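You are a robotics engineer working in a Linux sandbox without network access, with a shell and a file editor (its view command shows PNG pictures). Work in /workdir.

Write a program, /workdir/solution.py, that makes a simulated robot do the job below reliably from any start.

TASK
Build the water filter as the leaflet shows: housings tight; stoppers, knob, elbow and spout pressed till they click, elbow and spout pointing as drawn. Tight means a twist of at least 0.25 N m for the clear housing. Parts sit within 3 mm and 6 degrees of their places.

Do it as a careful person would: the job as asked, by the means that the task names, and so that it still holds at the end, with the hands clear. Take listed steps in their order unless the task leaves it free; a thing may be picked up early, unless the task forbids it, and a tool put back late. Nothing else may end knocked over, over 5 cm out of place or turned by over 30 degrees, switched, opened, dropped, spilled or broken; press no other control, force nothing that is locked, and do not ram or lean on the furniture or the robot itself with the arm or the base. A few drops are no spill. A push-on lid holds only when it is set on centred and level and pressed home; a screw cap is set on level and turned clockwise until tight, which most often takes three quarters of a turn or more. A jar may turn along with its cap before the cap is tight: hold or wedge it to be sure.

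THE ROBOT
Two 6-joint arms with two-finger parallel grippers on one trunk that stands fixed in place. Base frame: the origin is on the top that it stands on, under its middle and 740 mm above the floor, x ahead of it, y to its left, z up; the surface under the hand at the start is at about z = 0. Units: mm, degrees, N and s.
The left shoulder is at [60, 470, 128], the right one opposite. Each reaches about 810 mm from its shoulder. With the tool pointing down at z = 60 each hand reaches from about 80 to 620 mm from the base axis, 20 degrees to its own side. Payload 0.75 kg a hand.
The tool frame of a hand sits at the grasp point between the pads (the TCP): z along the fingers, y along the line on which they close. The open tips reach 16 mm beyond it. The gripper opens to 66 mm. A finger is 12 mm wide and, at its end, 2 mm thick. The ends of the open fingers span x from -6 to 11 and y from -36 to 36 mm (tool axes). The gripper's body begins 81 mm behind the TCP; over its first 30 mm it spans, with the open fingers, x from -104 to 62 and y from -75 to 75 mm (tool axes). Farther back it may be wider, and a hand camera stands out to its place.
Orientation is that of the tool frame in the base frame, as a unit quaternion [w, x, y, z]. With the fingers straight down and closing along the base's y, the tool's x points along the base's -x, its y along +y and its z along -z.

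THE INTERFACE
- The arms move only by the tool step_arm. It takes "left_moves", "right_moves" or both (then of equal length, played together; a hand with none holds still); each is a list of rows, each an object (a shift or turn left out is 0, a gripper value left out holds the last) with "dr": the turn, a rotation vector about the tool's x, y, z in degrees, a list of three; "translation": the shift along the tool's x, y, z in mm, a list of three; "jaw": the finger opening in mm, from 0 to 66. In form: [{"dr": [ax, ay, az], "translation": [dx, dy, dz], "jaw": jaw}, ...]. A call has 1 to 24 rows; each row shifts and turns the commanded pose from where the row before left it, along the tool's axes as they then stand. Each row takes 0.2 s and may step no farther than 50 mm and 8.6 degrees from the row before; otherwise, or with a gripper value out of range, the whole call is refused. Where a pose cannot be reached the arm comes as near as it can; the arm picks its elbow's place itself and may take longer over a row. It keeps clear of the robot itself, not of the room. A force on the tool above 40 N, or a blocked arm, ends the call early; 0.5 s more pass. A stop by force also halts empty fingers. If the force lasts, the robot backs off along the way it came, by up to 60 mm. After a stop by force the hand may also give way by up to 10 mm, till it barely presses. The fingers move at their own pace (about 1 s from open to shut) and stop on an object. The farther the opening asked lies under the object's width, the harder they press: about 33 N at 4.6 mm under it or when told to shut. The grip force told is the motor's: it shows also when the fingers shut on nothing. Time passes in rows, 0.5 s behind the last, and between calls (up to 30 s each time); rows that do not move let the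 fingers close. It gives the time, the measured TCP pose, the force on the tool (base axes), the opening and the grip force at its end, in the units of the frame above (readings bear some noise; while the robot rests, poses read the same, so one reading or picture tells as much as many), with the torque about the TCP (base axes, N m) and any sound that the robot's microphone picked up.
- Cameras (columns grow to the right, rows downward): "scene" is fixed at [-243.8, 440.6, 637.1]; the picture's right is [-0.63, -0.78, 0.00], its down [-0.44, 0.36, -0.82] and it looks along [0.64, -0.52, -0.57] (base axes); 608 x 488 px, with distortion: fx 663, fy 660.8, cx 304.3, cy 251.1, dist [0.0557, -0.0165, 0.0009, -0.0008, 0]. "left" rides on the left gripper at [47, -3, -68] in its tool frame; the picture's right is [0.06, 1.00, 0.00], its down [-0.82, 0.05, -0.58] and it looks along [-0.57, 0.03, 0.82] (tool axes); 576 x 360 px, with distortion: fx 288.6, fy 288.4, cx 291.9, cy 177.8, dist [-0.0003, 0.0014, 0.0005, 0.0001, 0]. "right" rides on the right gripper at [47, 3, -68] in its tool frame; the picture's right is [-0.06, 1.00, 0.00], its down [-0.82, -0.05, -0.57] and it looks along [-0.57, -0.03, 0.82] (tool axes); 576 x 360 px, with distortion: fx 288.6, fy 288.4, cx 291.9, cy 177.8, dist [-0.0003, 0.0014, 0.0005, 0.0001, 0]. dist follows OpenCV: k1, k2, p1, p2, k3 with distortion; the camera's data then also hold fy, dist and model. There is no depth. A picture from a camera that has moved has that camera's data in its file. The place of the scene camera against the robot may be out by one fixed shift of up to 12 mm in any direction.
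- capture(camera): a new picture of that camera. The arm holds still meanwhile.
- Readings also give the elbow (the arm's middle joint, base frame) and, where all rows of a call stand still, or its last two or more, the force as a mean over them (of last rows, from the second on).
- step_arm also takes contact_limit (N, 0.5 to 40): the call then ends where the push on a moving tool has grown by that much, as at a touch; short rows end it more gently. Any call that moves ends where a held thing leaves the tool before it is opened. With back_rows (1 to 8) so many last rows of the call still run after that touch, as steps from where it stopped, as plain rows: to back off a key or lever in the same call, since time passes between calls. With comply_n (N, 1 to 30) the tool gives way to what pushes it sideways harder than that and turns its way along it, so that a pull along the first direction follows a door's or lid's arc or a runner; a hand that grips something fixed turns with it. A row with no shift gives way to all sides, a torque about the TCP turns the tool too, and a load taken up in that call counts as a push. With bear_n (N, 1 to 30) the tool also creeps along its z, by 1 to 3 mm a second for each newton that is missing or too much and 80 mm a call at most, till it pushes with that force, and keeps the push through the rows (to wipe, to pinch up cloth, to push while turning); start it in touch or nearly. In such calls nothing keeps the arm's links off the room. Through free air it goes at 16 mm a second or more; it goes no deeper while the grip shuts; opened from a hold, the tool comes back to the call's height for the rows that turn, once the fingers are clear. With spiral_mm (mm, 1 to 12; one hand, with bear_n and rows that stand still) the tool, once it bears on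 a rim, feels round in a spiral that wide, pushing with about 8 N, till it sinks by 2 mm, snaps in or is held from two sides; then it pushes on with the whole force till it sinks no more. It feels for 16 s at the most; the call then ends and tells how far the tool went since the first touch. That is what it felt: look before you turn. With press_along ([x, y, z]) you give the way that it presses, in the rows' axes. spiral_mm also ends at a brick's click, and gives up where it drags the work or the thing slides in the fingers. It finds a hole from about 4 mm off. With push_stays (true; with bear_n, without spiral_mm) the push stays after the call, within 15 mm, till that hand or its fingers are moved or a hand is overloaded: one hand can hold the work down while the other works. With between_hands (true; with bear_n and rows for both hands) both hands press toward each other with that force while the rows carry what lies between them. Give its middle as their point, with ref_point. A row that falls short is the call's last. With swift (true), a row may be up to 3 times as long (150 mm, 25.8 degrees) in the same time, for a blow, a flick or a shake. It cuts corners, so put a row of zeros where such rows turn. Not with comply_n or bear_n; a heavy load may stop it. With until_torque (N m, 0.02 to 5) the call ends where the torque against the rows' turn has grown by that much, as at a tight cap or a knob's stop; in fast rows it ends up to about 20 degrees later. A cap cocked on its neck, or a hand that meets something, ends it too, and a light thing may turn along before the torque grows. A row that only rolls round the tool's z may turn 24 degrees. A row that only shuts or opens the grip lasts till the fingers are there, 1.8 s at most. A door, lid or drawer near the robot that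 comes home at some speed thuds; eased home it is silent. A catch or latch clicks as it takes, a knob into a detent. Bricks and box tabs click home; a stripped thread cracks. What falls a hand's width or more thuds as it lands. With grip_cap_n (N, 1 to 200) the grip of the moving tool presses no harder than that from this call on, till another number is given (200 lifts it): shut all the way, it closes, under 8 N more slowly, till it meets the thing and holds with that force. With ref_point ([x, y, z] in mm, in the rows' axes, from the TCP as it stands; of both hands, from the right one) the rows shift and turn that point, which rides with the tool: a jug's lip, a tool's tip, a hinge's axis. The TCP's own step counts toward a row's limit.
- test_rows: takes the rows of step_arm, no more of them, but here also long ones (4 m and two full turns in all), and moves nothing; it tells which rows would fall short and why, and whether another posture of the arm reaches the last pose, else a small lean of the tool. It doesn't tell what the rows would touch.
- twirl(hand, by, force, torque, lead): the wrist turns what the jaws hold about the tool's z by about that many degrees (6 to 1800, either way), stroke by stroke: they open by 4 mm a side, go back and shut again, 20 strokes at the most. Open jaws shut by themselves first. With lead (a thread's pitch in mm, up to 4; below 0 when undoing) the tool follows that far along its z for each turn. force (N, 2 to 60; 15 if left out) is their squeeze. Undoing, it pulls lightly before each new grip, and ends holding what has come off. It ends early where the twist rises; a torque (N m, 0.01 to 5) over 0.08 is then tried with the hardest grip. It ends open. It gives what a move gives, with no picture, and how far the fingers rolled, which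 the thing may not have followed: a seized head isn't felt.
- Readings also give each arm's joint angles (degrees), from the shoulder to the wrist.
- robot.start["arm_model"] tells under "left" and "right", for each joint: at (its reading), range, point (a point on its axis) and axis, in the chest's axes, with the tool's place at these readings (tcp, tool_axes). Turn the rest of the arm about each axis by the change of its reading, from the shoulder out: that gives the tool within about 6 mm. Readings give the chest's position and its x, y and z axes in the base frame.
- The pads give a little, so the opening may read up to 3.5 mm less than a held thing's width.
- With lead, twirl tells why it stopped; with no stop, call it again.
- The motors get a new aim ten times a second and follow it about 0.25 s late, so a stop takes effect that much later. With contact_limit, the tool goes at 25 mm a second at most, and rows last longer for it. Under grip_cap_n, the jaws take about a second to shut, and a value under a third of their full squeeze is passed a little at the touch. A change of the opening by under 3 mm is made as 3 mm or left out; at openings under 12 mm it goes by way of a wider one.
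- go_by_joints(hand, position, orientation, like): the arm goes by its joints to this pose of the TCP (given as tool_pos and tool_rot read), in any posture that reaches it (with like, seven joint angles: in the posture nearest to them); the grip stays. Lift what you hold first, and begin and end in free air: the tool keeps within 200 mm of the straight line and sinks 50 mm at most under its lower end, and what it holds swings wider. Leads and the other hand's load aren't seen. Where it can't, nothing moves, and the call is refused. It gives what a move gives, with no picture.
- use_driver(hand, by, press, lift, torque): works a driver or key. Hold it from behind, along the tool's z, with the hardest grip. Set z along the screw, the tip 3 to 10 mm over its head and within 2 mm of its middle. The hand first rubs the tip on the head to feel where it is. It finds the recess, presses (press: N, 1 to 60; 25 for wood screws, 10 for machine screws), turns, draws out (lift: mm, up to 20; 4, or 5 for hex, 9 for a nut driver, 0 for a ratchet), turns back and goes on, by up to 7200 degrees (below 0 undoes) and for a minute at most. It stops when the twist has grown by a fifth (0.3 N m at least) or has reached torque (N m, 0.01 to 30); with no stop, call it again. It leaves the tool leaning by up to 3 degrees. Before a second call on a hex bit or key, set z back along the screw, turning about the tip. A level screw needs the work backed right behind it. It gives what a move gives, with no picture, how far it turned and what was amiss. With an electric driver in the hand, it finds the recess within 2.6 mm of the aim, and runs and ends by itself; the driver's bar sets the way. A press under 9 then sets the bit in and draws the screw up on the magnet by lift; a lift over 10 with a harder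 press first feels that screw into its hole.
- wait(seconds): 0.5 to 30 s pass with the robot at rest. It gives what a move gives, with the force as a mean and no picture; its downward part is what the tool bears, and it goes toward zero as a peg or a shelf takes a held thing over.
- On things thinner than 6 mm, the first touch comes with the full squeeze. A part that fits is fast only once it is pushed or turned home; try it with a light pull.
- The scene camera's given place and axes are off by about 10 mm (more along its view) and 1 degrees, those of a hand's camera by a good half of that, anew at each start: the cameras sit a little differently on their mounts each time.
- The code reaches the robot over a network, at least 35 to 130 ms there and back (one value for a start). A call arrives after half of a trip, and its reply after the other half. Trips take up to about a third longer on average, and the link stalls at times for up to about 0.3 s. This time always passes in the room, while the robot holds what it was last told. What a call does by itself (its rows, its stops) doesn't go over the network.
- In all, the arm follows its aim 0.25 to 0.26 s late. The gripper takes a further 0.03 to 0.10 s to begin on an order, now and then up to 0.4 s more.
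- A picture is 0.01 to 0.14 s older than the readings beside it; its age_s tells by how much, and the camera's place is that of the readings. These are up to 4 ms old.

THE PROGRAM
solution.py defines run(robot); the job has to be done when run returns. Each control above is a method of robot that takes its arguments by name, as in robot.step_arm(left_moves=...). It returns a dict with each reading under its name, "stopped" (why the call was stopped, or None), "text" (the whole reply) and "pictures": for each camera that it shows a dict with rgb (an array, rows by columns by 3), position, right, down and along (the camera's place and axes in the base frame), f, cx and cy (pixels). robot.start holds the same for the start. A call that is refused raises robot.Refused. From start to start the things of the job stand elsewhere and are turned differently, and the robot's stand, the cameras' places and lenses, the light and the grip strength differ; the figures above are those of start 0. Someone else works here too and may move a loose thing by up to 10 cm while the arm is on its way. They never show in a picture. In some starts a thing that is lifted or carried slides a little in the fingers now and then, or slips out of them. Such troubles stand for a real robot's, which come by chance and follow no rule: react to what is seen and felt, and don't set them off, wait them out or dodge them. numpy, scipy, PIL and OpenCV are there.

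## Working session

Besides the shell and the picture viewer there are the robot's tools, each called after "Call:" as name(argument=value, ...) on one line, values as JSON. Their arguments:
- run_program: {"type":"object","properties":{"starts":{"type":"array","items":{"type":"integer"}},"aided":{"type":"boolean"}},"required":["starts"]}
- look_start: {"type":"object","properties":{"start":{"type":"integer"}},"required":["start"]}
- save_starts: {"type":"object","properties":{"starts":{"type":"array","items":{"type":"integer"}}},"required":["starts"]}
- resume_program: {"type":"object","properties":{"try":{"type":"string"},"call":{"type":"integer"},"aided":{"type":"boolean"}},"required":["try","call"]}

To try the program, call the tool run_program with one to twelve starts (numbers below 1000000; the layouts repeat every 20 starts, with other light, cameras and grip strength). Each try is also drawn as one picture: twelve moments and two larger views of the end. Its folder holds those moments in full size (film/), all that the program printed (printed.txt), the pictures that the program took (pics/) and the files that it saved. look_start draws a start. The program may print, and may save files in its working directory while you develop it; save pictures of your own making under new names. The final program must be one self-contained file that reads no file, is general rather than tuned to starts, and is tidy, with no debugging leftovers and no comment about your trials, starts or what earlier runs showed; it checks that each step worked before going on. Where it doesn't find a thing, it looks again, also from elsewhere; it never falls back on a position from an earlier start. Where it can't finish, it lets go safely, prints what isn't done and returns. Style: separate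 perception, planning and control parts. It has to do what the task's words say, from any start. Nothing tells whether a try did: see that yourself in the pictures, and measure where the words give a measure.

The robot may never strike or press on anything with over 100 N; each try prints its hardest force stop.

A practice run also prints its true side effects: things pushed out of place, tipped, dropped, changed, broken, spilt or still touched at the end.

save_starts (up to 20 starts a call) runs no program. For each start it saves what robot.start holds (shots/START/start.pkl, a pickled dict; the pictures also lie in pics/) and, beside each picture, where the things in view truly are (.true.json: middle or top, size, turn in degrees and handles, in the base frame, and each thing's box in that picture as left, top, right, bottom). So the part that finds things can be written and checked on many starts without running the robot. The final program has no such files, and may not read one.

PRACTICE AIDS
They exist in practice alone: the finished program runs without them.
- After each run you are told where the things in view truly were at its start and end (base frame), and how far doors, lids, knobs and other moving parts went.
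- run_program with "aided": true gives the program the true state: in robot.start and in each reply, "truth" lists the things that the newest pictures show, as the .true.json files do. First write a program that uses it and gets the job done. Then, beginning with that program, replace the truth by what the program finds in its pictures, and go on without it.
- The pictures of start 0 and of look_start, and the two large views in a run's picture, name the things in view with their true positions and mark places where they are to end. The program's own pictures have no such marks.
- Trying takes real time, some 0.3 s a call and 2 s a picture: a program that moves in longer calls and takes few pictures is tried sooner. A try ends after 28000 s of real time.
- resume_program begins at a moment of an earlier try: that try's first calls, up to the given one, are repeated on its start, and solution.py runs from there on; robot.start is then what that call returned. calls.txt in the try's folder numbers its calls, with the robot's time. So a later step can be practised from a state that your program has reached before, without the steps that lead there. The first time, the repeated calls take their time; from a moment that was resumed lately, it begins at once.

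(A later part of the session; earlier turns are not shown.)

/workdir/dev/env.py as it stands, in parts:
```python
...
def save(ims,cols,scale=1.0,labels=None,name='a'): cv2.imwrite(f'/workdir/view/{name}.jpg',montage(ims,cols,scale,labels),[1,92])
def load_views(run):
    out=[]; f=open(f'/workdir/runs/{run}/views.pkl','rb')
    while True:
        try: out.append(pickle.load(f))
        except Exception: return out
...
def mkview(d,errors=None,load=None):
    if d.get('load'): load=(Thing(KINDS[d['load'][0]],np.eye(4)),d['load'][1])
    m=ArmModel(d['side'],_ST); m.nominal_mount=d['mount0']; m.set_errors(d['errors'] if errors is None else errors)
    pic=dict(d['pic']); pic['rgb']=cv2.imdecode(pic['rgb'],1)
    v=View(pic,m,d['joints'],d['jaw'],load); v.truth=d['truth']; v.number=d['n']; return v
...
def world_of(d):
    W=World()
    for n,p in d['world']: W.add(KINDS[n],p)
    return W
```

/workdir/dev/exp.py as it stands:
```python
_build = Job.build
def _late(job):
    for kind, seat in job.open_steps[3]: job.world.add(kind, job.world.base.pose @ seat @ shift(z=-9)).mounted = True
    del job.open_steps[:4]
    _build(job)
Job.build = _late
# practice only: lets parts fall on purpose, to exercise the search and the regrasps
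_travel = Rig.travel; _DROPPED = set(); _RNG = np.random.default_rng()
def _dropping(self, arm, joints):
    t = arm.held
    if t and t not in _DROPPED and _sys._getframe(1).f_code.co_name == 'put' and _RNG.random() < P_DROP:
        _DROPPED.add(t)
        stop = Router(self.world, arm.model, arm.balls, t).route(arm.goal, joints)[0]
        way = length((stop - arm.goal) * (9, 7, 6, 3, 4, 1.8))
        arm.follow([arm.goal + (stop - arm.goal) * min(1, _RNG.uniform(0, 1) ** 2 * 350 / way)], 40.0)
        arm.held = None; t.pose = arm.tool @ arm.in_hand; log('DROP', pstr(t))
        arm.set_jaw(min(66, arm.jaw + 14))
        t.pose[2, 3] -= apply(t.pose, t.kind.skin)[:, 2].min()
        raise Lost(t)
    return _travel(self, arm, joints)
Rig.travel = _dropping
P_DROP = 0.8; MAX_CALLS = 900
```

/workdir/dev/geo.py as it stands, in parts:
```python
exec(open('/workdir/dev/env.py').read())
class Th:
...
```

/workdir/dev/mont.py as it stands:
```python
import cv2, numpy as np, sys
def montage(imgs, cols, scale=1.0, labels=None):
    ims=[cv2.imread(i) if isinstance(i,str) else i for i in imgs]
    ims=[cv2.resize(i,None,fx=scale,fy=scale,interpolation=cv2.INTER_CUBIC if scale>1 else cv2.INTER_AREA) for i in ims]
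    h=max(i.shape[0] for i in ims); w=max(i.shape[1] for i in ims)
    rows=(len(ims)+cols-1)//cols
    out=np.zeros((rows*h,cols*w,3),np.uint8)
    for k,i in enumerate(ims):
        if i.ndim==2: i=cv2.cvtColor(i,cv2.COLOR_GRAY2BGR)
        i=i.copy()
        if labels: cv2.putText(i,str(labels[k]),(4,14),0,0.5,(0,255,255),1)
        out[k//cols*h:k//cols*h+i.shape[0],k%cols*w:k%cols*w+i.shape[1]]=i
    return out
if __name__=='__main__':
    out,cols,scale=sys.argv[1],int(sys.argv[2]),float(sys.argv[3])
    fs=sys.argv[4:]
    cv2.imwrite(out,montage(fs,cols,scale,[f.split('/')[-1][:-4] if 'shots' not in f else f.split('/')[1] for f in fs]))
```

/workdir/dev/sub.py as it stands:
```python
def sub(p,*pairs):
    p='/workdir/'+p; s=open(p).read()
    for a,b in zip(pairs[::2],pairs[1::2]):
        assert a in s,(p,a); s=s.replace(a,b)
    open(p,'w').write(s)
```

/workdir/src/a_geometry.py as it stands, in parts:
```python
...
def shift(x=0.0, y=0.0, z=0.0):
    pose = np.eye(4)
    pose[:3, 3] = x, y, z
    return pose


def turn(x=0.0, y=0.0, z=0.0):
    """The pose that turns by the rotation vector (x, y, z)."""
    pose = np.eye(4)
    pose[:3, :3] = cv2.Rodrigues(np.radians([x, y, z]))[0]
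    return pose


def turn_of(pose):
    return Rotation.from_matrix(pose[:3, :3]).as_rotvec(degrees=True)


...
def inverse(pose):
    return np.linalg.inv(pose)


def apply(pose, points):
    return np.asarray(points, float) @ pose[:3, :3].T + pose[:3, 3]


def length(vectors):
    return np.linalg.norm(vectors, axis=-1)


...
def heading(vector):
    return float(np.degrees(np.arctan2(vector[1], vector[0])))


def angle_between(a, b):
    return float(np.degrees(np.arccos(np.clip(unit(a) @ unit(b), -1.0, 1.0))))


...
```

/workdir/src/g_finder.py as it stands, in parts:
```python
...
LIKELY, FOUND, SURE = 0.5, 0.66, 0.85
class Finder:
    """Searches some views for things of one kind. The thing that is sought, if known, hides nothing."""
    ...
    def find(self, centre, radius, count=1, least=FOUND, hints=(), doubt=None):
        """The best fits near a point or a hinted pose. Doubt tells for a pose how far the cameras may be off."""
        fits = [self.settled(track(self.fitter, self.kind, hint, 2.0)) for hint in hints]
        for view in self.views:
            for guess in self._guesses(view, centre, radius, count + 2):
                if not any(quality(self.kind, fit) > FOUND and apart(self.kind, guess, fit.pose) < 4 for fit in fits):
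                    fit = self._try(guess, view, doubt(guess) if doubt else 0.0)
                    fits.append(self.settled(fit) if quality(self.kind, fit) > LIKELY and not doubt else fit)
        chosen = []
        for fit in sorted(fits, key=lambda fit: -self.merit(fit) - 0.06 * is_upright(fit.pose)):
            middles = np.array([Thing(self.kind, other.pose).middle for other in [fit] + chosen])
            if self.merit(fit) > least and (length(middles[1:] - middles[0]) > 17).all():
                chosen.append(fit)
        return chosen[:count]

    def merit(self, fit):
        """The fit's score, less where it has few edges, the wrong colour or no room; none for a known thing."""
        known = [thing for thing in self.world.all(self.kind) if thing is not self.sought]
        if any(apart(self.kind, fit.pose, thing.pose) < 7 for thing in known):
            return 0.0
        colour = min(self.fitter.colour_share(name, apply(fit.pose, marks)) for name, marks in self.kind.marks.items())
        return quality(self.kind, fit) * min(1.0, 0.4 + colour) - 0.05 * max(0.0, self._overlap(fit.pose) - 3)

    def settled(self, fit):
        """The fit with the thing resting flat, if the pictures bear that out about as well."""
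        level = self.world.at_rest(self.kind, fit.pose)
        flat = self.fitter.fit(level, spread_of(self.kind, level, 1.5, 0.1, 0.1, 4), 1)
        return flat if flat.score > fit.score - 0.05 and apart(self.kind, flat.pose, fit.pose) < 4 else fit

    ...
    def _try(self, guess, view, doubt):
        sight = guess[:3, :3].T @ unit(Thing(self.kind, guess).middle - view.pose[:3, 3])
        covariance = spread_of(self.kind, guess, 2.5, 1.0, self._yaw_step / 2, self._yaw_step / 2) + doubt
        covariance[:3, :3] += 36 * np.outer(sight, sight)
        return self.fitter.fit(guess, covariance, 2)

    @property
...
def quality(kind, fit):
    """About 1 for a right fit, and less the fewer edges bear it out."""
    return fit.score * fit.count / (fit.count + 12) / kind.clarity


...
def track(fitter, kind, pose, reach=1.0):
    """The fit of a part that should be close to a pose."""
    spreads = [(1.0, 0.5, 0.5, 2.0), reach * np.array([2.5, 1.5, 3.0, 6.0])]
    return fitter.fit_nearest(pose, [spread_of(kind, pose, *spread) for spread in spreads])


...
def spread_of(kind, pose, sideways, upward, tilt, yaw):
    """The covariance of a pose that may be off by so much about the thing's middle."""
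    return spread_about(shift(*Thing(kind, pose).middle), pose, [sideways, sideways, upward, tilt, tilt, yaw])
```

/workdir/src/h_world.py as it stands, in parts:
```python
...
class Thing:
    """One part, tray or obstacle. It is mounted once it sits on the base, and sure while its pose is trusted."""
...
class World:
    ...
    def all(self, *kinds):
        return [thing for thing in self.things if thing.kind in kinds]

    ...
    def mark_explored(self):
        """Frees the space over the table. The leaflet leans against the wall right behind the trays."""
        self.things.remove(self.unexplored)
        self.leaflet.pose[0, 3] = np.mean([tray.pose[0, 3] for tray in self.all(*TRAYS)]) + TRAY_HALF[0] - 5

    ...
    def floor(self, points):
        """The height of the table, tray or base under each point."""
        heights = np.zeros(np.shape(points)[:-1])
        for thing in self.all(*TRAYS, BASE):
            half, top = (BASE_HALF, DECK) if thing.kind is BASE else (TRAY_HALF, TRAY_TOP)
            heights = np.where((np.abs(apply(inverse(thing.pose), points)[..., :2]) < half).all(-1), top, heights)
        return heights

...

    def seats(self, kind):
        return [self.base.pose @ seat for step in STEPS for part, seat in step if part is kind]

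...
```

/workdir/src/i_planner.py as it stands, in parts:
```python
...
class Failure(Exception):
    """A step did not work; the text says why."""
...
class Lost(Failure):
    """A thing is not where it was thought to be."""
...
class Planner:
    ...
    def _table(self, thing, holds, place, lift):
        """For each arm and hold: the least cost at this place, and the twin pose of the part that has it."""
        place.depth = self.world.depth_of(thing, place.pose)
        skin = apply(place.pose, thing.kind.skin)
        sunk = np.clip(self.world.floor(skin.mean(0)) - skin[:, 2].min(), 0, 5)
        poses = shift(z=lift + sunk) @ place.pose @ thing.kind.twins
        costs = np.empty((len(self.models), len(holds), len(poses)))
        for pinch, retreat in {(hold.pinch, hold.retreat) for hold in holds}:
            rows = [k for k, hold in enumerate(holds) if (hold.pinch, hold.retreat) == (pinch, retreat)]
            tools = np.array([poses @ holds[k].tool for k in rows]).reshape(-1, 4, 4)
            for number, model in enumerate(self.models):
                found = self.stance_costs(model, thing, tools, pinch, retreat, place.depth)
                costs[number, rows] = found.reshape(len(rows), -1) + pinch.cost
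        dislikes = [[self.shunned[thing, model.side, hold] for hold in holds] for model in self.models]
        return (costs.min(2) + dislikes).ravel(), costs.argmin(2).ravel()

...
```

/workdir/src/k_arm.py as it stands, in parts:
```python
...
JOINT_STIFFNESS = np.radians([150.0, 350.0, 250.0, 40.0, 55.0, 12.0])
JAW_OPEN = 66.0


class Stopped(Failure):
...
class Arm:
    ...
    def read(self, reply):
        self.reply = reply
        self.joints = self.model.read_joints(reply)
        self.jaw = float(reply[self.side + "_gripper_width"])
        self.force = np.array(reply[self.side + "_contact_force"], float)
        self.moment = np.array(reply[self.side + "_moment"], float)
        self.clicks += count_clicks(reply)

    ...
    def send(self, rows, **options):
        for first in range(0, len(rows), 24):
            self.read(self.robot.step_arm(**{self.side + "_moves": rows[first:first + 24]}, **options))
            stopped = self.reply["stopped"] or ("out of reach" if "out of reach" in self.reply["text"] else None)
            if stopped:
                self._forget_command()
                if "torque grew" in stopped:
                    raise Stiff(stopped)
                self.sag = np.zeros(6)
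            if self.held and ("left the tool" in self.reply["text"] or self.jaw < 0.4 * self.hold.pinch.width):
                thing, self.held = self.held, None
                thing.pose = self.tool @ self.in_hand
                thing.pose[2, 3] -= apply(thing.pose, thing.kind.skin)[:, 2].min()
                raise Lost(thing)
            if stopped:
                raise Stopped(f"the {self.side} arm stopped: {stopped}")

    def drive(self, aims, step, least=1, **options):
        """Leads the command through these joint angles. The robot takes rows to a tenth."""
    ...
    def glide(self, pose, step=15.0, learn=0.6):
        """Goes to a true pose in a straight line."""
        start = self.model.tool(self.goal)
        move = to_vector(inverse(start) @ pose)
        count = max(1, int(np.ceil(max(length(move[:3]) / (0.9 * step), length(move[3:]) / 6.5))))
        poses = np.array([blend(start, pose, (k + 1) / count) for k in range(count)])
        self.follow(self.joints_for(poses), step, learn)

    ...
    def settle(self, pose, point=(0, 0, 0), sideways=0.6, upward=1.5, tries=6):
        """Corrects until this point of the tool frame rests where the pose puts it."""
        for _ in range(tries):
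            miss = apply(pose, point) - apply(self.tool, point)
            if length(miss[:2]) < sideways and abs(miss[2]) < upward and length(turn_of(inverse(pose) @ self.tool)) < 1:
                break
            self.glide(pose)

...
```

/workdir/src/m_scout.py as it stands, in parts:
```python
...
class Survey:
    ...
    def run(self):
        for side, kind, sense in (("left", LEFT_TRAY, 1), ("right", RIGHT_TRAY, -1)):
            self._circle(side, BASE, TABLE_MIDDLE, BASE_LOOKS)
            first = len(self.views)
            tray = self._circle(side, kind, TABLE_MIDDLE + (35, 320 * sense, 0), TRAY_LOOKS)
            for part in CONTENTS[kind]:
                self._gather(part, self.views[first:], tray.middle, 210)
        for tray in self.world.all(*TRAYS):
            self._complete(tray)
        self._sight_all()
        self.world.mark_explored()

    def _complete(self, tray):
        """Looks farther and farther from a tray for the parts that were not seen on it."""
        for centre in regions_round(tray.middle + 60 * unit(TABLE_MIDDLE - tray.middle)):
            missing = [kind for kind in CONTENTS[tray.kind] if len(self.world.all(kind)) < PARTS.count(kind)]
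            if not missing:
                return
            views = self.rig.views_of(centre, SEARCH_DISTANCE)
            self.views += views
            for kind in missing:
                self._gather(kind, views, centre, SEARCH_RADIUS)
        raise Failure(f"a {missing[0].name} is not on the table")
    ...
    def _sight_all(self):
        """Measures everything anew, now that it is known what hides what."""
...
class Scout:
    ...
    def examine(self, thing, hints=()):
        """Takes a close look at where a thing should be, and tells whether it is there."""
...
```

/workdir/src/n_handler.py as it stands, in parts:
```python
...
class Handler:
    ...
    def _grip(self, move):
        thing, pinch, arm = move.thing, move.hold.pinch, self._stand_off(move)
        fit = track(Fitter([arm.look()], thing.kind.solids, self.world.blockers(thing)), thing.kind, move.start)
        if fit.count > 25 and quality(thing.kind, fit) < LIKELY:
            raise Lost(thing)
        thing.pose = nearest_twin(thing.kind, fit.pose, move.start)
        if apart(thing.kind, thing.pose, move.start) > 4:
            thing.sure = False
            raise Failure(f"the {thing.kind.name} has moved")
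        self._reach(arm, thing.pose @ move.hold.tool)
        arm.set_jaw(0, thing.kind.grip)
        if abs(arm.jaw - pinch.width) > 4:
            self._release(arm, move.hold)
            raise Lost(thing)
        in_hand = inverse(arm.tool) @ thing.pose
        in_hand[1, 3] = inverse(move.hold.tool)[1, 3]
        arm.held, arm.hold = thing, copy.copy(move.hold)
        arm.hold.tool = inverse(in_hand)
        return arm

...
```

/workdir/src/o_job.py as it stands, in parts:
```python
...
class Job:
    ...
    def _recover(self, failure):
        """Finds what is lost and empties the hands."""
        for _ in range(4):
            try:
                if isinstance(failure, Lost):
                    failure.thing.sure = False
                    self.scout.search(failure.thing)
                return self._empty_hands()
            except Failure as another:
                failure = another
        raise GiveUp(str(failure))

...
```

View /workdir/view/a.jpg

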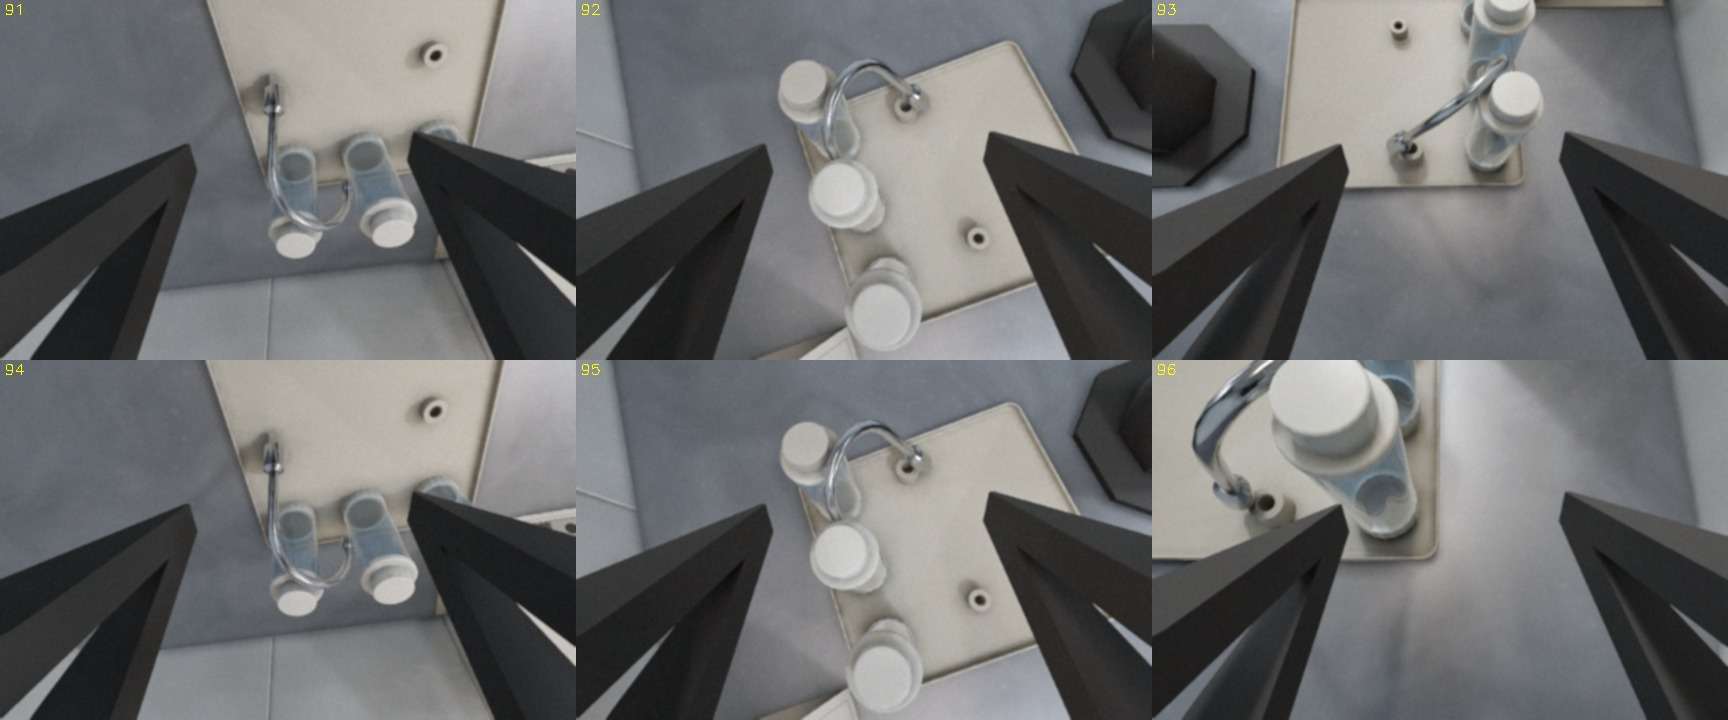

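```bash
cd /workdir && cp -r src /tmp/src_bak6 && python3 - <<'E'
exec(open('/workdir/dev/sub.py').read())
sub('src/m_scout.py','''        self._sight_all()
        self.world.mark_explored()
''','''        self._sight_all()
        for tray in self.world.all(*TRAYS):
            self._orient(tray)
        self.world.mark_explored()

    def _orient(self, tray):
        """A tray looks much the same turned round. The parts on its racks tell which way it stands."""
        def miss(pose):
            return min(length(apply(pose, racks) - thing.pose[:3, 3]).min()
                       for kind, (owner, racks) in RACKS.items() if owner is tray.kind for thing in self.world.all(kind))

        tray.pose = min(tray.pose, tray.pose @ turn(z=180), key=miss)
''')
sub('src/h_world.py','''    def seats(self, kind):''','''    def sunk(self, kind, pose):
        """How deep a pose that is measured too low would put a part in its floor."""
        skin = apply(pose, kind.skin)
        return np.clip(self.floor(skin.mean(0)) - skin[:, 2].min(), 0, 5)

    def seats(self, kind):''')
sub('src/i_planner.py','''        skin = apply(place.pose, thing.kind.skin)
        sunk = np.clip(self.world.floor(skin.mean(0)) - skin[:, 2].min(), 0, 5)
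        poses = shift(z=lift + sunk) @ place.pose''','''        poses = shift(z=lift + self.world.sunk(thing.kind, place.pose)) @ place.pose''')
sub('src/n_handler.py','''            raise Failure(f"the {thing.kind.name} has moved")
''','''            raise Failure(f"the {thing.kind.name} has moved")
        if not thing.mounted and thing.pose[2, 2] < 0.9:
            thing.pose[2, 3] += 0.7 * self.world.sunk(thing.kind, thing.pose)
''')
sub('src/k_arm.py','''        """Corrects until this point of the tool frame rests where the pose puts it."""
        for _ in range(tries):
            miss = apply(pose, point) - apply(self.tool, point)
            if length(miss[:2]) < sideways and abs(miss[2]) < upward and length(turn_of(inverse(pose) @ self.tool)) < 1:
                break
''','''        """Corrects until this point of the tool frame rests where the pose puts it, or something bears the hand."""
        for _ in range(tries):
            miss = apply(pose, point) - apply(self.tool, point)
            there = length(miss[:2]) < sideways and abs(miss[2]) < upward
            if (there and length(turn_of(inverse(pose) @ self.tool)) < 1) or self.force[2] > BORNE:
                break
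''','JAW_OPEN = 66.0\n','JAW_OPEN = 66.0\nBORNE = 18.0\n')
sub('src/o_job.py','''                raise Lost(thing)
        thing, clicked = self._bring''','''                raise Lost(thing)
        for tray in self.world.all(RACKS[kind][0]) if kind in RACKS else []:
            if not tray.sure:
                self.scout.examine(tray)
        thing, clicked = self._bring''','''        """Finds what is lost and empties the hands."""
''','''        """Finds what is lost and empties the hands. The trays are loose and may have been pushed."""
        for tray in self.world.all(*TRAYS):
            tray.sure = False
''')
sub('src/g_finder.py','''        fits = [self.settled(track(self.fitter, self.kind, hint, 2.0)) for hint in hints]
''','''        fits = [self.settled(self._polished(track(self.fitter, self.kind, hint, 2.0))) for hint in hints]
''','''        return self.fitter.fit(guess, covariance, 2)
''','''        return self._polished(self.fitter.fit(guess, covariance, 2))

    def _polished(self, fit):
        """The shiny spout has many false edges, and may be propped up. Its fit is tried again while that helps."""
        while self.kind is SPOUT and quality(SPOUT, fit) > 0.8 * LIKELY:
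            again = self.fitter.fit(fit.pose, spread_of(SPOUT, fit.pose, 5, 6, 6, 6))
            if quality(SPOUT, again) < quality(SPOUT, fit) + 0.04:
                break
            fit = again
        return fit
''')
E
cat > /tmp/a.py <<'E'
exec(open('/workdir/dev/env.py').read())
for run,ns in (('033_start39',(92,95)),('033_start31',(71,98,101,105,109,126,130)),('033_start33',(68,82,))):
  D=load_views(run)
  for n in ns:
    vs=[mkview(D[k]) for k in range(n-2,n+1)]; W=world_of(D[n]); t=W.all(SPOUT)[0]
    F=Finder(W,SPOUT,vs,t); t0=time.time()
    r=F.find(t.middle,200 if n in(92,95,98) else 30,2,LIKELY,[t.pose])
    print(run,n,[(round(F.merit(f),2),Thing(SPOUT,f.pose).middle,round(heading(f.pose[:3,0])),round(angle_between(f.pose[:3,2],UP))) for f in r],round(time.time()-t0,1))
E
python3 /tmp/a.py; grep -h "lower\|bear" runs/032_*/log.txt | wc -l
```

```text
033_start39 92 [(np.float64(0.59), array([ 407.4 , -516.41,   60.91]), 38, 15)] 14.3
033_start39 95 [] 13.8
033_start31 71 [(0.94, array([ 283.61, -341.75,    8.15]), -174, 95), (0.65, array([ 267.75, -351.31,    9.43]), 25, 92)] 14.4
033_start31 98 [(0.99, array([ 287.52, -348.44,   13.66]), -175, 91), (np.float64(0.64), array([ 299.51, -356.11,    3.23]), 167, 91)] 19.2
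033_start31 101 [(0.77, array([ 292.48, -354.64,    9.43]), 178, 92), (0.56, array([ 265.83, -359.62,   14.82]), 43, 100)] 11.4
033_start31 105 [(np.float64(0.87), array([ 288.33, -348.22,    8.09]), -173, 98), (0.59, array([ 271.71, -357.01,   12.43]), 28, 101)] 14.2
033_start31 109 [(0.95, array([ 287.18, -348.11,   11.85]), -174, 97), (0.51, array([ 267.15, -360.22,    9.43]), 41, 92)] 13.1
033_start31 126 [(0.77, array([ 315.83, -315.16,    9.45]), 140, 92), (0.61, array([ 300.27, -302.71,    9.41]), -14, 92)] 11.7
033_start31 130 [(0.83, array([ 310.99, -309.88,    8.54]), 138, 96), (0.58, array([ 295.06, -302.48,    9.4 ]), -7, 92)] 12.3
033_start33 68 [(0.95, array([ 424.45, -303.22,    9.63]), 138, 88), (np.float64(0.65), array([ 412.75, -273.69,   19.15]), -97, 93)] 14.5
033_start33 82 [(0.94, array([ 421.36, -303.  ,   10.96]), 140, 88), (0.67, array([ 409.54, -273.88,   24.09]), -94, 97)] 13.7
482
```

```bash
cd /workdir && python3 - <<'E'
exec(open('/workdir/dev/sub.py').read())
sub('src/k_arm.py','''            there = length(miss[:2]) < sideways and abs(miss[2]) < upward
            if (there and length(turn_of(inverse(pose) @ self.tool)) < 1) or self.force[2] > BORNE:
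                break
            self.glide(pose)
''','''            if length(miss[:2]) < sideways and abs(miss[2]) < upward and length(turn_of(inverse(pose) @ self.tool)) < 1:
                break
            self.glide(pose)
            if self.force[2] > BORNE:
                break
''','BORNE = 18.0','BORNE = 22.0')
E
cat > dev/build.py <<'E'
import glob,sys
head=open('/workdir/dev/header.txt').read()
text=head+''.join(open(f).read() for f in sorted(glob.glob('/workdir/src/*.py')))
open('/workdir/solution.py','w').write(text); compile(text,'solution.py','exec'); print(len(text.splitlines()),'lines')
E
cat > dev/header.txt <<'E'
"""Builds the water filter of the leaflet with two soft arms and their hand cameras.

Perception fits the known shapes of the kit to the edges in the pictures, and calibrates both arms on
them at each start. Planning keeps a model of the table and chooses arms, grasps, regrasps and paths.
Control does one move at a time and looks, feels and listens whether it has worked.
"""

E
: > dev/exp.py; python3 dev/build.py; cat dev/stub.py; cat src/d_kinematics.py; df -h /workdir | tail -1; free -m
```

```text
2492 lines
import glob as _glob, os as _os
_os.environ['OPENBLAS_NUM_THREADS'] = '1'
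for _f in sorted(_glob.glob('/workdir/src/*.py')) + ['/workdir/dev/rec.py', '/workdir/dev/exp.py']:
    exec(compile(open(_f).read(), _f, 'exec'))


# =============================================================================
# Kinematics: where a hand truly is for given joint readings, and the reverse.
# =============================================================================

JOINT_AXES = (2, 1, 1, 2, 1, 2)
JOINT_SHIFTS = np.array([(0, 0, 0), (0, 0, 0), (60, 0, 300), (0, 0, 200), (0, 0, 100), (0, 0, 199.7)])
REAL_JOINTS = [0, 1, 3, 4, 5, 6]


def chain(root, joints):
    """The poses of the six links (the last is the tool) for one or many rows of joint angles."""
    joints = np.radians(joints)
    poses = []
    for k, axis in enumerate(JOINT_AXES):
        link = np.tile(shift(*JOINT_SHIFTS[k]), joints.shape[:-1] + (1, 1))
        i, j = (axis + 1) % 3, (axis + 2) % 3
        link[..., i, i] = link[..., j, j] = np.cos(joints[..., k])
        link[..., j, i] = np.sin(joints[..., k])
        link[..., i, j] = -link[..., j, i]
        poses.append((poses[-1] if poses else root) @ link)
    return poses


def solve_chain(root, tools):
    """Joint angles (elbow up, wrist bent down) for tool poses; not a number where out of reach."""
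    tools = inverse(root) @ tools
    upper, fore, hand = length(JOINT_SHIFTS[2]), JOINT_SHIFTS[3:5, 2].sum(), JOINT_SHIFTS[5, 2]
    crank = np.arctan2(JOINT_SHIFTS[2, 0], JOINT_SHIFTS[2, 2])
    wrist = tools[..., :3, 3] - hand * tools[..., :3, 2]
    span = length(wrist)
    span = np.where((span < upper + fore) & (span > 50), span, np.nan)
    waist = np.arctan2(wrist[..., 1], wrist[..., 0])
    shoulder = (np.arctan2(length(wrist[..., :2]), wrist[..., 2]) - crank
                - np.arccos((upper ** 2 + span ** 2 - fore ** 2) / (2 * upper * span)))
    elbow = np.pi + crank - np.arccos((upper ** 2 + fore ** 2 - span ** 2) / (2 * upper * fore))
    zero = np.zeros_like(waist)
    forearm = chain(np.eye(4), np.degrees(np.stack([waist, shoulder, elbow, zero, zero, zero], -1)))[2]
    rest = np.swapaxes(forearm[..., :3, :3], -1, -2) @ tools[..., :3, :3]
    return np.degrees(np.stack([waist, shoulder, elbow, np.arctan2(rest[..., 1, 2], rest[..., 0, 2]),
                                np.arccos(np.clip(rest[..., 2, 2], -1, 1)),
                                np.arctan2(rest[..., 2, 1], -rest[..., 2, 0])], -1))


class ArmModel:
    """One arm with its hand camera. Root, joint offsets and camera mount are found by calibration."""

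    def __init__(self, side, start):
        data = start["arm_model"][side]
        sense = np.sign(data["axis"][0][2])
        self.side = side
        self.signs = np.array([sense, 1, 1, sense, 1, sense])
        self.limits = np.sort(np.array(data["range"])[REAL_JOINTS] * self.signs[:, None], axis=1)
        self.nominal_root = shift(*np.round(np.add(start["chest position"], data["point"][1])))
        self.nominal_mount = inverse(self.read_tool(start)) @ given_camera_pose(start["pictures"][side])
        self.set_errors(np.zeros(18))

    def set_errors(self, errors):
        self.errors = errors
        self.root = self.nominal_root @ from_vector(errors[:6])
        self.offsets = errors[6:12]
        self.mount = self.nominal_mount @ from_vector(errors[12:])

    def read_tool(self, reply):
        pose = shift(*reply[self.side + "_tool_pos"])
        pose[:3, :3] = Rotation.from_quat(np.roll(reply[self.side + "_tool_rot"], -1)).as_matrix()
        return pose

    def read_joints(self, reply):
        """The joint readings, made finer by the reading of the tool's pose."""
        joints = np.array(reply[self.side + "_joint angles"])[REAL_JOINTS] * self.signs
        links = chain(self.nominal_root, joints)
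        weights = np.repeat([1 / 0.15, 1 / 0.05], 3)
        slope = joint_motions(links, links[-1]) * weights[:, None]
        miss = to_vector(inverse(links[-1]) @ self.read_tool(reply)) * weights
        return joints + np.linalg.solve(slope.T @ slope + np.eye(6) / 0.035 ** 2, slope.T @ miss)

    def links(self, joints):
        return chain(self.root, joints + self.offsets)

    def tool(self, joints):
        return self.links(joints)[-1]

    def nominal_tool(self, joints):
        """The tool's pose as the robot reads it and is told it."""
        return chain(self.nominal_root, joints)[-1]

    def joints_for(self, tools):
        return solve_chain(self.root, tools) - self.offsets


def joint_motions(links, frame):
    """Columns: the small motion, in this frame, that one degree of each joint gives the hand."""
    return np.column_stack([carry_motion(inverse(frame) @ link)[:, 3 + axis]
                            for link, axis in zip(links, JOINT_AXES)])


def given_camera_pose(picture):
    return from_axes(picture["right"], picture["down"], picture["along"], picture["position"])
/dev/vda        252G  2.0G   80G   3% /
               total        used        free      shared  buff/cache   available
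Mem:            3984         349        3492          13         362        3635
Swap:              0           0           0
```

Call:
run_program(starts=[40,43,46,48], aided=false)

```text
start 40: the program ran to its end; ended at 1413 s after 863 calls; force stops 0; side effects: none; picture: runs/034_start40/film.png
truly, at the start (base frame, mm): filter base middle [365.0, -134.0, 33.0], turned 110.0 degrees; seal ring middle [316.0, 274.0, 14.0], turned -90.0 degrees; sediment cartridge middle [493.0, 106.0, 49.0], turned -90.0 degrees; seal ring middle [316.0, 190.0, 14.0], turned -90.0 degrees; carbon cartridge middle [493.0, 274.0, 49.0], turned -90.0 degrees; seal ring middle [316.0, 106.0, 14.0], turned -90.0 degrees; ceramic cartridge middle [493.0, 190.0, 49.0], turned -90.0 degrees; drip catcher middle [354.0, -493.0, 14.0], turned -111.0 degrees; green stopper middle [413.0, 274.0, 13.0], turned -90.0 degrees; clear housing middle [496.0, -366.0, 72.0], turned -90.0 degrees; green stopper middle [379.0, 174.0, 13.0], turned -43.0 degrees; clear housing middle [496.0, -450.0, 72.0], turned -90.0 degrees; green stopper middle [402.0, 233.0, 13.0], turned 163.0 degrees; clear housing middle [496.0, -534.0, 72.0], turned -90.0 degrees; inlet elbow middle [384.0, -361.0, 12.0], turned 178.0 degrees; valve knob middle [313.0, -375.0, 13.0], turned -90.0 degrees
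truly, at the end (base frame, mm): filter base middle [365.0, -136.0, 33.0], turned 109.0 degrees; seal ring middle [333.0, -147.0, 35.0], turned -27.0 degrees; sediment cartridge middle [364.0, -236.0, 94.0], turned 124.0 degrees; seal ring middle [302.0, -57.0, 35.0], turned 49.0 degrees; carbon cartridge middle [333.0, -147.0, 94.0], turned -146.0 degrees; ceramic cartridge middle [301.0, -57.0, 94.0], turned -176.0 degrees; drip catcher middle [397.0, -93.0, 42.0], turned 109.0 degrees; clear housing middle [301.0, -57.0, 105.0], turned -31.0 degrees; clear housing middle [364.0, -236.0, 105.0], turned -119.0 degrees; clear housing middle [332.0, -147.0, 105.0], turned -120.0 degrees; inlet elbow middle [448.0, -240.0, 52.0], turned 111.0 degrees; valve knob middle [423.0, -170.0, 46.0], turned -71.0 degrees; spout middle [375.0, -51.0, 110.0], turned 101.0 degrees; parts tray middle [397.0, -452.0, 12.0], turned -90.0 degrees; red towel middle [498.0, 541.0, 23.0], its own corners [[538.0, 570.0, 6.0], [544.0, 658.0, 15.0], [511.0, 527.0, 56.0], [420.0, 423.0, 1.0]], 20% lying open

start 43: the program ran to its end; ended at 1558 s after 968 calls; force stops 0; side effects: none; picture: runs/034_start43/film.png
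truly, at the start (base frame, mm): filter base middle [353.0, -4.0, 33.0], turned 169.0 degrees; seal ring middle [309.0, 391.0, 14.0], turned -90.0 degrees; sediment cartridge middle [485.0, 222.0, 49.0], turned -90.0 degrees; seal ring middle [309.0, 307.0, 14.0], turned -90.0 degrees; carbon cartridge middle [486.0, 390.0, 49.0], turned -90.0 degrees; seal ring middle [308.0, 223.0, 14.0], turned -90.0 degrees; ceramic cartridge middle [486.0, 306.0, 49.0], turned -90.0 degrees; drip catcher middle [323.0, -356.0, 14.0], turned 152.0 degrees; green stopper middle [406.0, 390.0, 13.0], turned -90.0 degrees; clear housing middle [493.0, -261.0, 72.0], turned -90.0 degrees; green stopper middle [415.0, 151.0, 9.0], turned -179.0 degrees; clear housing middle [494.0, -345.0, 72.0], turned -90.0 degrees; green stopper middle [384.0, 335.0, 13.0], turned 139.0 degrees; clear housing middle [494.0, -429.0, 72.0], turned -90.0 degrees; inlet elbow middle [415.0, -293.0, 12.0], turned -52.0 degrees; valve knob middle [352.0, -278.0, 13.0], turned 77.0 degrees
truly, at the end (base frame, mm): filter base middle [353.0, -7.0, 33.0], turned 168.0 degrees; seal ring middle [439.0, -60.0, 35.0], turned 17.0 degrees; sediment cartridge middle [439.0, -60.0, 94.0], turned -132.0 degrees; seal ring middle [345.0, -40.0, 35.0], turned 49.0 degrees; carbon cartridge middle [346.0, -40.0, 94.0], turned -132.0 degrees; seal ring middle [253.0, -21.0, 35.0], turned -43.0 degrees; ceramic cartridge middle [253.0, -21.0, 94.0], turned -132.0 degrees; drip catcher middle [332.0, 43.0, 42.0], turned 168.0 degrees; clear housing middle [346.0, -41.0, 105.0], turned -57.0 degrees; clear housing middle [439.0, -60.0, 105.0], turned 60.0 degrees; clear housing middle [253.0, -22.0, 105.0], turned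 -45.0 degrees; inlet elbow middle [486.0, 10.0, 52.0], turned 169.0 degrees; valve knob middle [413.0, 25.0, 46.0], turned -146.0 degrees; spout middle [287.0, 51.0, 110.0], turned 169.0 degrees; parts tray middle [395.0, -345.0, 12.0], turned -90.0 degrees; parts tray middle [391.0, 306.0, 6.0], turned -90.0 degrees

start 46: the program ran to its end; ended at 1437 s after 848 calls; force stops 0; side effects: none; picture: runs/034_start46/film.png
truly, at the start (base frame, mm): filter base middle [282.0, -28.0, 33.0], turned 7.0 degrees; seal ring middle [266.0, 374.0, 14.0], turned -90.0 degrees; sediment cartridge middle [443.0, 206.0, 49.0], turned -90.0 degrees; seal ring middle [266.0, 290.0, 14.0], turned -90.0 degrees; carbon cartridge middle [443.0, 374.0, 49.0], turned -90.0 degrees; seal ring middle [266.0, 206.0, 14.0], turned -90.0 degrees; ceramic cartridge middle [443.0, 290.0, 49.0], turned -90.0 degrees; drip catcher middle [285.0, -413.0, 14.0], turned 144.0 degrees; green stopper middle [363.0, 374.0, 13.0], turned -90.0 degrees; clear housing middle [446.0, -266.0, 72.0], turned -90.0 degrees; green stopper middle [363.0, 290.0, 13.0], turned -90.0 degrees; clear housing middle [446.0, -350.0, 72.0], turned -90.0 degrees; green stopper middle [384.0, 225.0, 13.0], turned -143.0 degrees; clear housing middle [446.0, -434.0, 72.0], turned -90.0 degrees; inlet elbow middle [327.0, -292.0, 12.0], turned -113.0 degrees; valve knob middle [298.0, -249.0, 13.0], turned -155.0 degrees
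truly, at the end (base frame, mm): filter base middle [281.0, -30.0, 33.0], turned 6.0 degrees; seal ring middle [373.0, 16.0, 34.0], turned 96.0 degrees; sediment cartridge middle [183.0, -6.0, 94.0], turned -115.0 degrees; seal ring middle [277.0, 4.0, 35.0], turned 111.0 degrees; carbon cartridge middle [278.0, 5.0, 94.0], turned 50.0 degrees; seal ring middle [183.0, -6.0, 35.0], turned 141.0 degrees; ceramic cartridge middle [372.0, 15.0, 94.0], turned -113.0 degrees; drip catcher middle [317.0, -71.0, 42.0], turned 6.0 degrees; clear housing middle [183.0, -6.0, 105.0], turned -122.0 degrees; clear housing middle [372.0, 15.0, 105.0], turned 126.0 degrees; clear housing middle [278.0, 4.0, 105.0], turned -163.0 degrees; inlet elbow middle [160.0, -87.0, 52.0], turned 6.0 degrees; valve knob middle [234.0, -79.0, 46.0], turned 32.0 degrees; spout middle [362.0, -66.0, 110.0], turned 8.0 degrees; parts tray middle [346.0, -349.0, 12.0], turned -90.0 degrees; parts tray middle [348.0, 292.0, 6.0], turned -91.0 degrees

start 48: the program ran to its end; ended at 1160 s after 756 calls; force stops 0; side effects: none; picture: runs/034_start48/film.png
truly, at the start (base frame, mm): filter base middle [320.0, -92.0, 33.0], turned 96.0 degrees; seal ring middle [316.0, 324.0, 14.0], turned -90.0 degrees; sediment cartridge middle [493.0, 156.0, 49.0], turned -90.0 degrees; seal ring middle [316.0, 240.0, 14.0], turned -90.0 degrees; carbon cartridge middle [493.0, 324.0, 49.0], turned -90.0 degrees; seal ring middle [316.0, 156.0, 14.0], turned -90.0 degrees; ceramic cartridge middle [493.0, 240.0, 49.0], turned -90.0 degrees; drip catcher middle [321.0, -421.0, 14.0], turned 69.0 degrees; green stopper middle [413.0, 324.0, 13.0], turned -90.0 degrees; clear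 housing middle [496.0, -316.0, 72.0], turned -90.0 degrees; green stopper middle [429.0, 273.0, 13.0], turned -175.0 degrees; clear housing middle [496.0, -400.0, 72.0], turned -90.0 degrees; green stopper middle [414.0, 119.0, 13.0], turned 113.0 degrees; clear housing middle [496.0, -484.0, 72.0], turned -90.0 degrees; inlet elbow middle [419.0, -305.0, 12.0], turned 77.0 degrees; valve knob middle [374.0, -305.0, 13.0], turned 161.0 degrees
truly, at the end (base frame, mm): filter base middle [320.0, -91.0, 33.0], turned 95.0 degrees; seal ring middle [278.0, 0.0, 34.0], turned 20.0 degrees; sediment cartridge middle [295.0, -189.0, 94.0], turned 155.0 degrees; seal ring middle [286.0, -96.0, 35.0], turned 19.0 degrees; carbon cartridge middle [286.0, -94.0, 94.0], turned -130.0 degrees; ceramic cartridge middle [277.0, 0.0, 94.0], turned -115.0 degrees; drip catcher middle [361.0, -57.0, 42.0], turned -85.0 degrees; clear housing middle [277.0, 0.0, 105.0], turned -42.0 degrees; green stopper middle [286.0, -94.0, 140.0], turned -21.0 degrees; clear housing middle [286.0, -95.0, 105.0], turned 121.0 degrees; green stopper middle [295.0, -189.0, 140.0], turned 69.0 degrees; clear housing middle [295.0, -189.0, 105.0], turned -165.0 degrees; spout middle [358.0, -11.0, 110.0], turned 98.0 degrees; parts tray middle [397.0, -402.0, 12.0], turned -90.0 degrees; red towel middle [499.0, 590.0, 23.0], its own corners [[538.0, 620.0, 6.0], [544.0, 707.0, 15.0], [511.0, 577.0, 56.0], [421.0, 473.0, 1.0]], 20% lying open
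```

```bash
cd /workdir && cp solution.py dev/fallback034.py && ls runs/034_start40/ runs/034_start40/film; ls runs/034_start40/pics | tail -12; tail -42 runs/034_start40/calls.txt | tr '\n' ';'; cat runs/034_start40/printed.txt; du -sh runs/034_start40; python3 - <<'E'
exec(open('/workdir/dev/env.py').read())
fs=sorted(glob.glob('/workdir/runs/034_start40/pics/*.png'))[-6:]
save([cv2.imread(f) for f in fs],3,1,[os.path.basename(f) for f in fs])
E
```

```text
runs/034_start40/:
calls.txt
film
film.png
pics
printed.txt
solution.py

runs/034_start40/film:
00_0s.png
01_44s.png
02_98s.png
03_179s.png
04_251s.png
05_346s.png
06_477s.png
07_660s.png
08_905s.png
09_1061s.png
10_1238s.png
11_1413s.png
886_right.json
886_right.png
891_left.json
891_left.png
905_left.json
905_left.png
908_left.json
908_left.png
914_left.json
914_left.png
918_left.json
918_left.png
822 1347.0 s step_arm;823 1347.1 s capture;824 1348.1 s step_arm;825 1350.9 s step_arm;826 1352.3 s step_arm;827 1352.5 s capture;828 1355.7 s step_arm;829 1355.8 s capture;830 1359.1 s step_arm;831 1359.2 s capture;832 1370.7 s step_arm;833 1371.7 s step_arm;834 1376.0 s step_arm;835 1376.1 s capture;836 1377.2 s step_arm;837 1378.0 s step_arm;838 1378.9 s step_arm;839 1381.2 s step_arm;840 1382.0 s step_arm;841 1382.9 s step_arm;842 1384.0 s step_arm;843 1385.8 s step_arm;844 1386.8 s step_arm;845 1387.8 s step_arm;846 1390.1 s step_arm;847 1392.0 s step_arm;848 1394.4 s step_arm;849 1394.5 s capture;850 1396.4 s step_arm;851 1397.6 s step_arm;852 1397.7 s capture;853 1398.8 s step_arm;854 1401.0 s step_arm;855 1401.9 s step_arm;856 1402.7 s step_arm;857 1403.7 s step_arm;858 1403.8 s capture;859 1405.7 s step_arm;860 1406.8 s step_arm;861 1408.8 s step_arm;862 1408.9 s capture;863 1413.2 s step_arm;30M	runs/034_start40
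```

View /workdir/view/a.jpg

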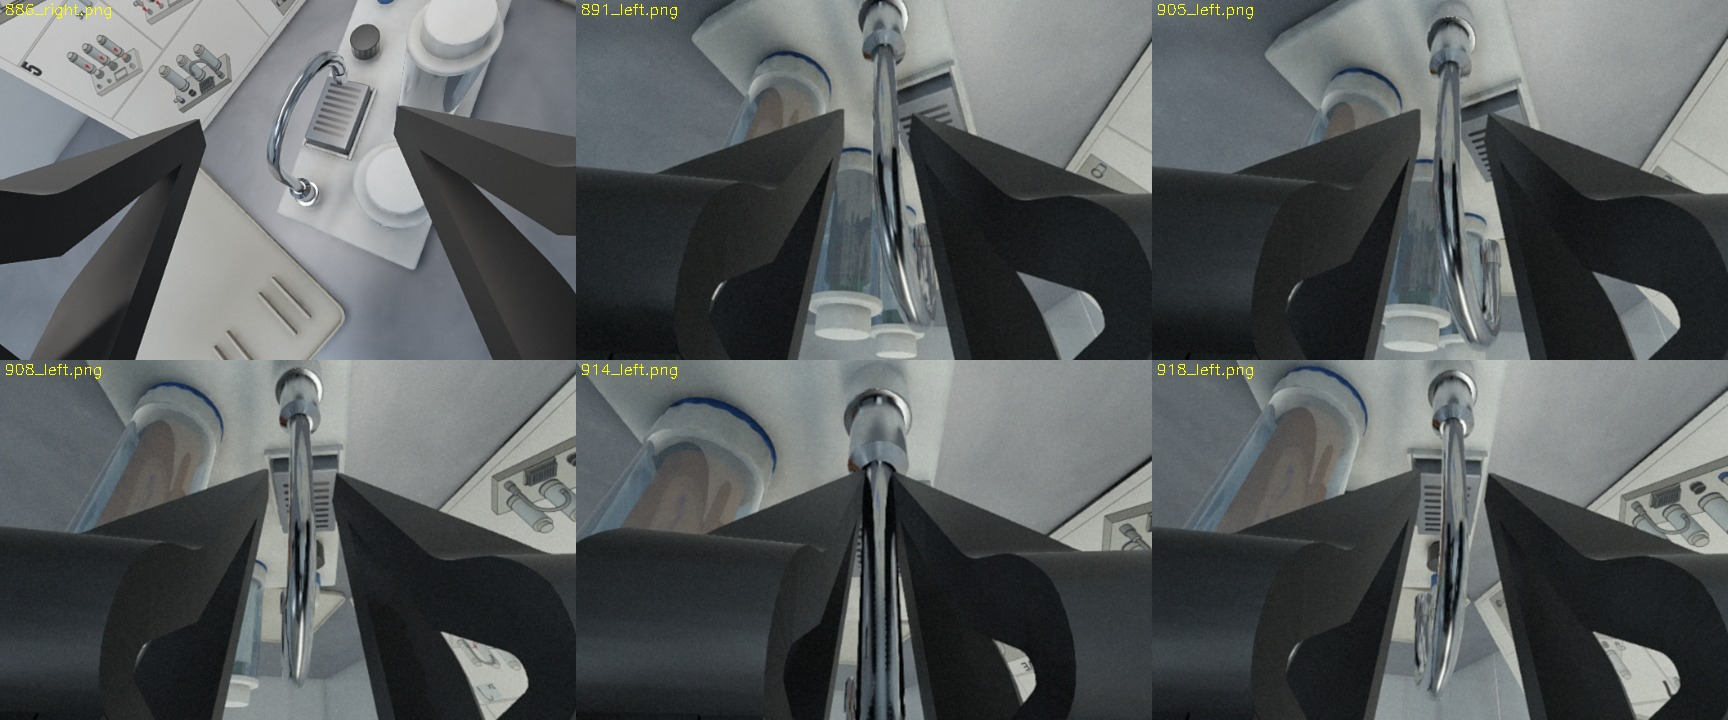

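```bash
cd /workdir && ls runs/034_start40/pics/*.png | tail -16 | xargs -n1 basename | tr '\n' ' '; cat runs/034_start40/pics/918_left.json | head -c 900; sed -n '760,822p' runs/034_start40/calls.txt | awk '{printf "%s:%s%s ",$1,$2,($4=="capture"?"C":"")}'; python3 - <<'E'
exec(open('/workdir/dev/env.py').read())
fs=sorted(glob.glob('/workdir/runs/034_start40/pics/*.png'))[-15:-6]
save([cv2.imread(f) for f in fs],3,1,[os.path.basename(f) for f in fs])
E
```

```text
796_right.png 811_right.png 816_right.png 827_right.png 844_right.png 849_right.png 860_right.png 878_right.png 882_right.png 884_right.png 886_right.png 891_left.png 905_left.png 908_left.png 914_left.png 918_left.png {"position": [337.5, 68.0, 201.0], "right": [0.9271, 0.3727, -0.0411], "down": [0.2516, -0.537, 0.8053], "along": [0.278, -0.7568, -0.5915], "f": 288.6, "cx": 291.9, "cy": 177.8, "fy": 288.4, "dist": [-0.0003, 0.0014, 0.0005, 0.0001, 0], "model": "radial", "age_s": 0.102}760:1265.8 761:1266.6 762:1266.8C 763:1267.8 764:1268.7 765:1269.9 766:1270.7 767:1271.9 768:1273.6 769:1274.8 770:1280.2 771:1281.9 772:1282.7 773:1282.8C 774:1284.0 775:1284.8 776:1285.6 777:1286.7 778:1287.5 779:1288.3 780:1289.3 781:1290.4 782:1291.4 783:1292.4 784:1293.4 785:1294.5 786:1295.5 787:1297.3 788:1298.4 789:1300.0 790:1300.1C 791:1306.1 792:1311.0 793:1312.0 794:1312.2C 795:1313.1 796:1313.9 797:1316.7 798:1317.6 799:1318.4 800:1319.4 801:1320.5 802:1322.1 803:1327.3 804:1328.5 805:1328.7C 806:1330.2 807:1331.0 808:1331.9 809:1332.7 810:1333.6 811:1334.5 812:1335.3 813:1336.1 814:1336.9 815:1337.8 816:1338.6 817:1339.4 818:1340.9 819:1341.9 820:1343.1 821:1344.2 822:1347.0 
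```

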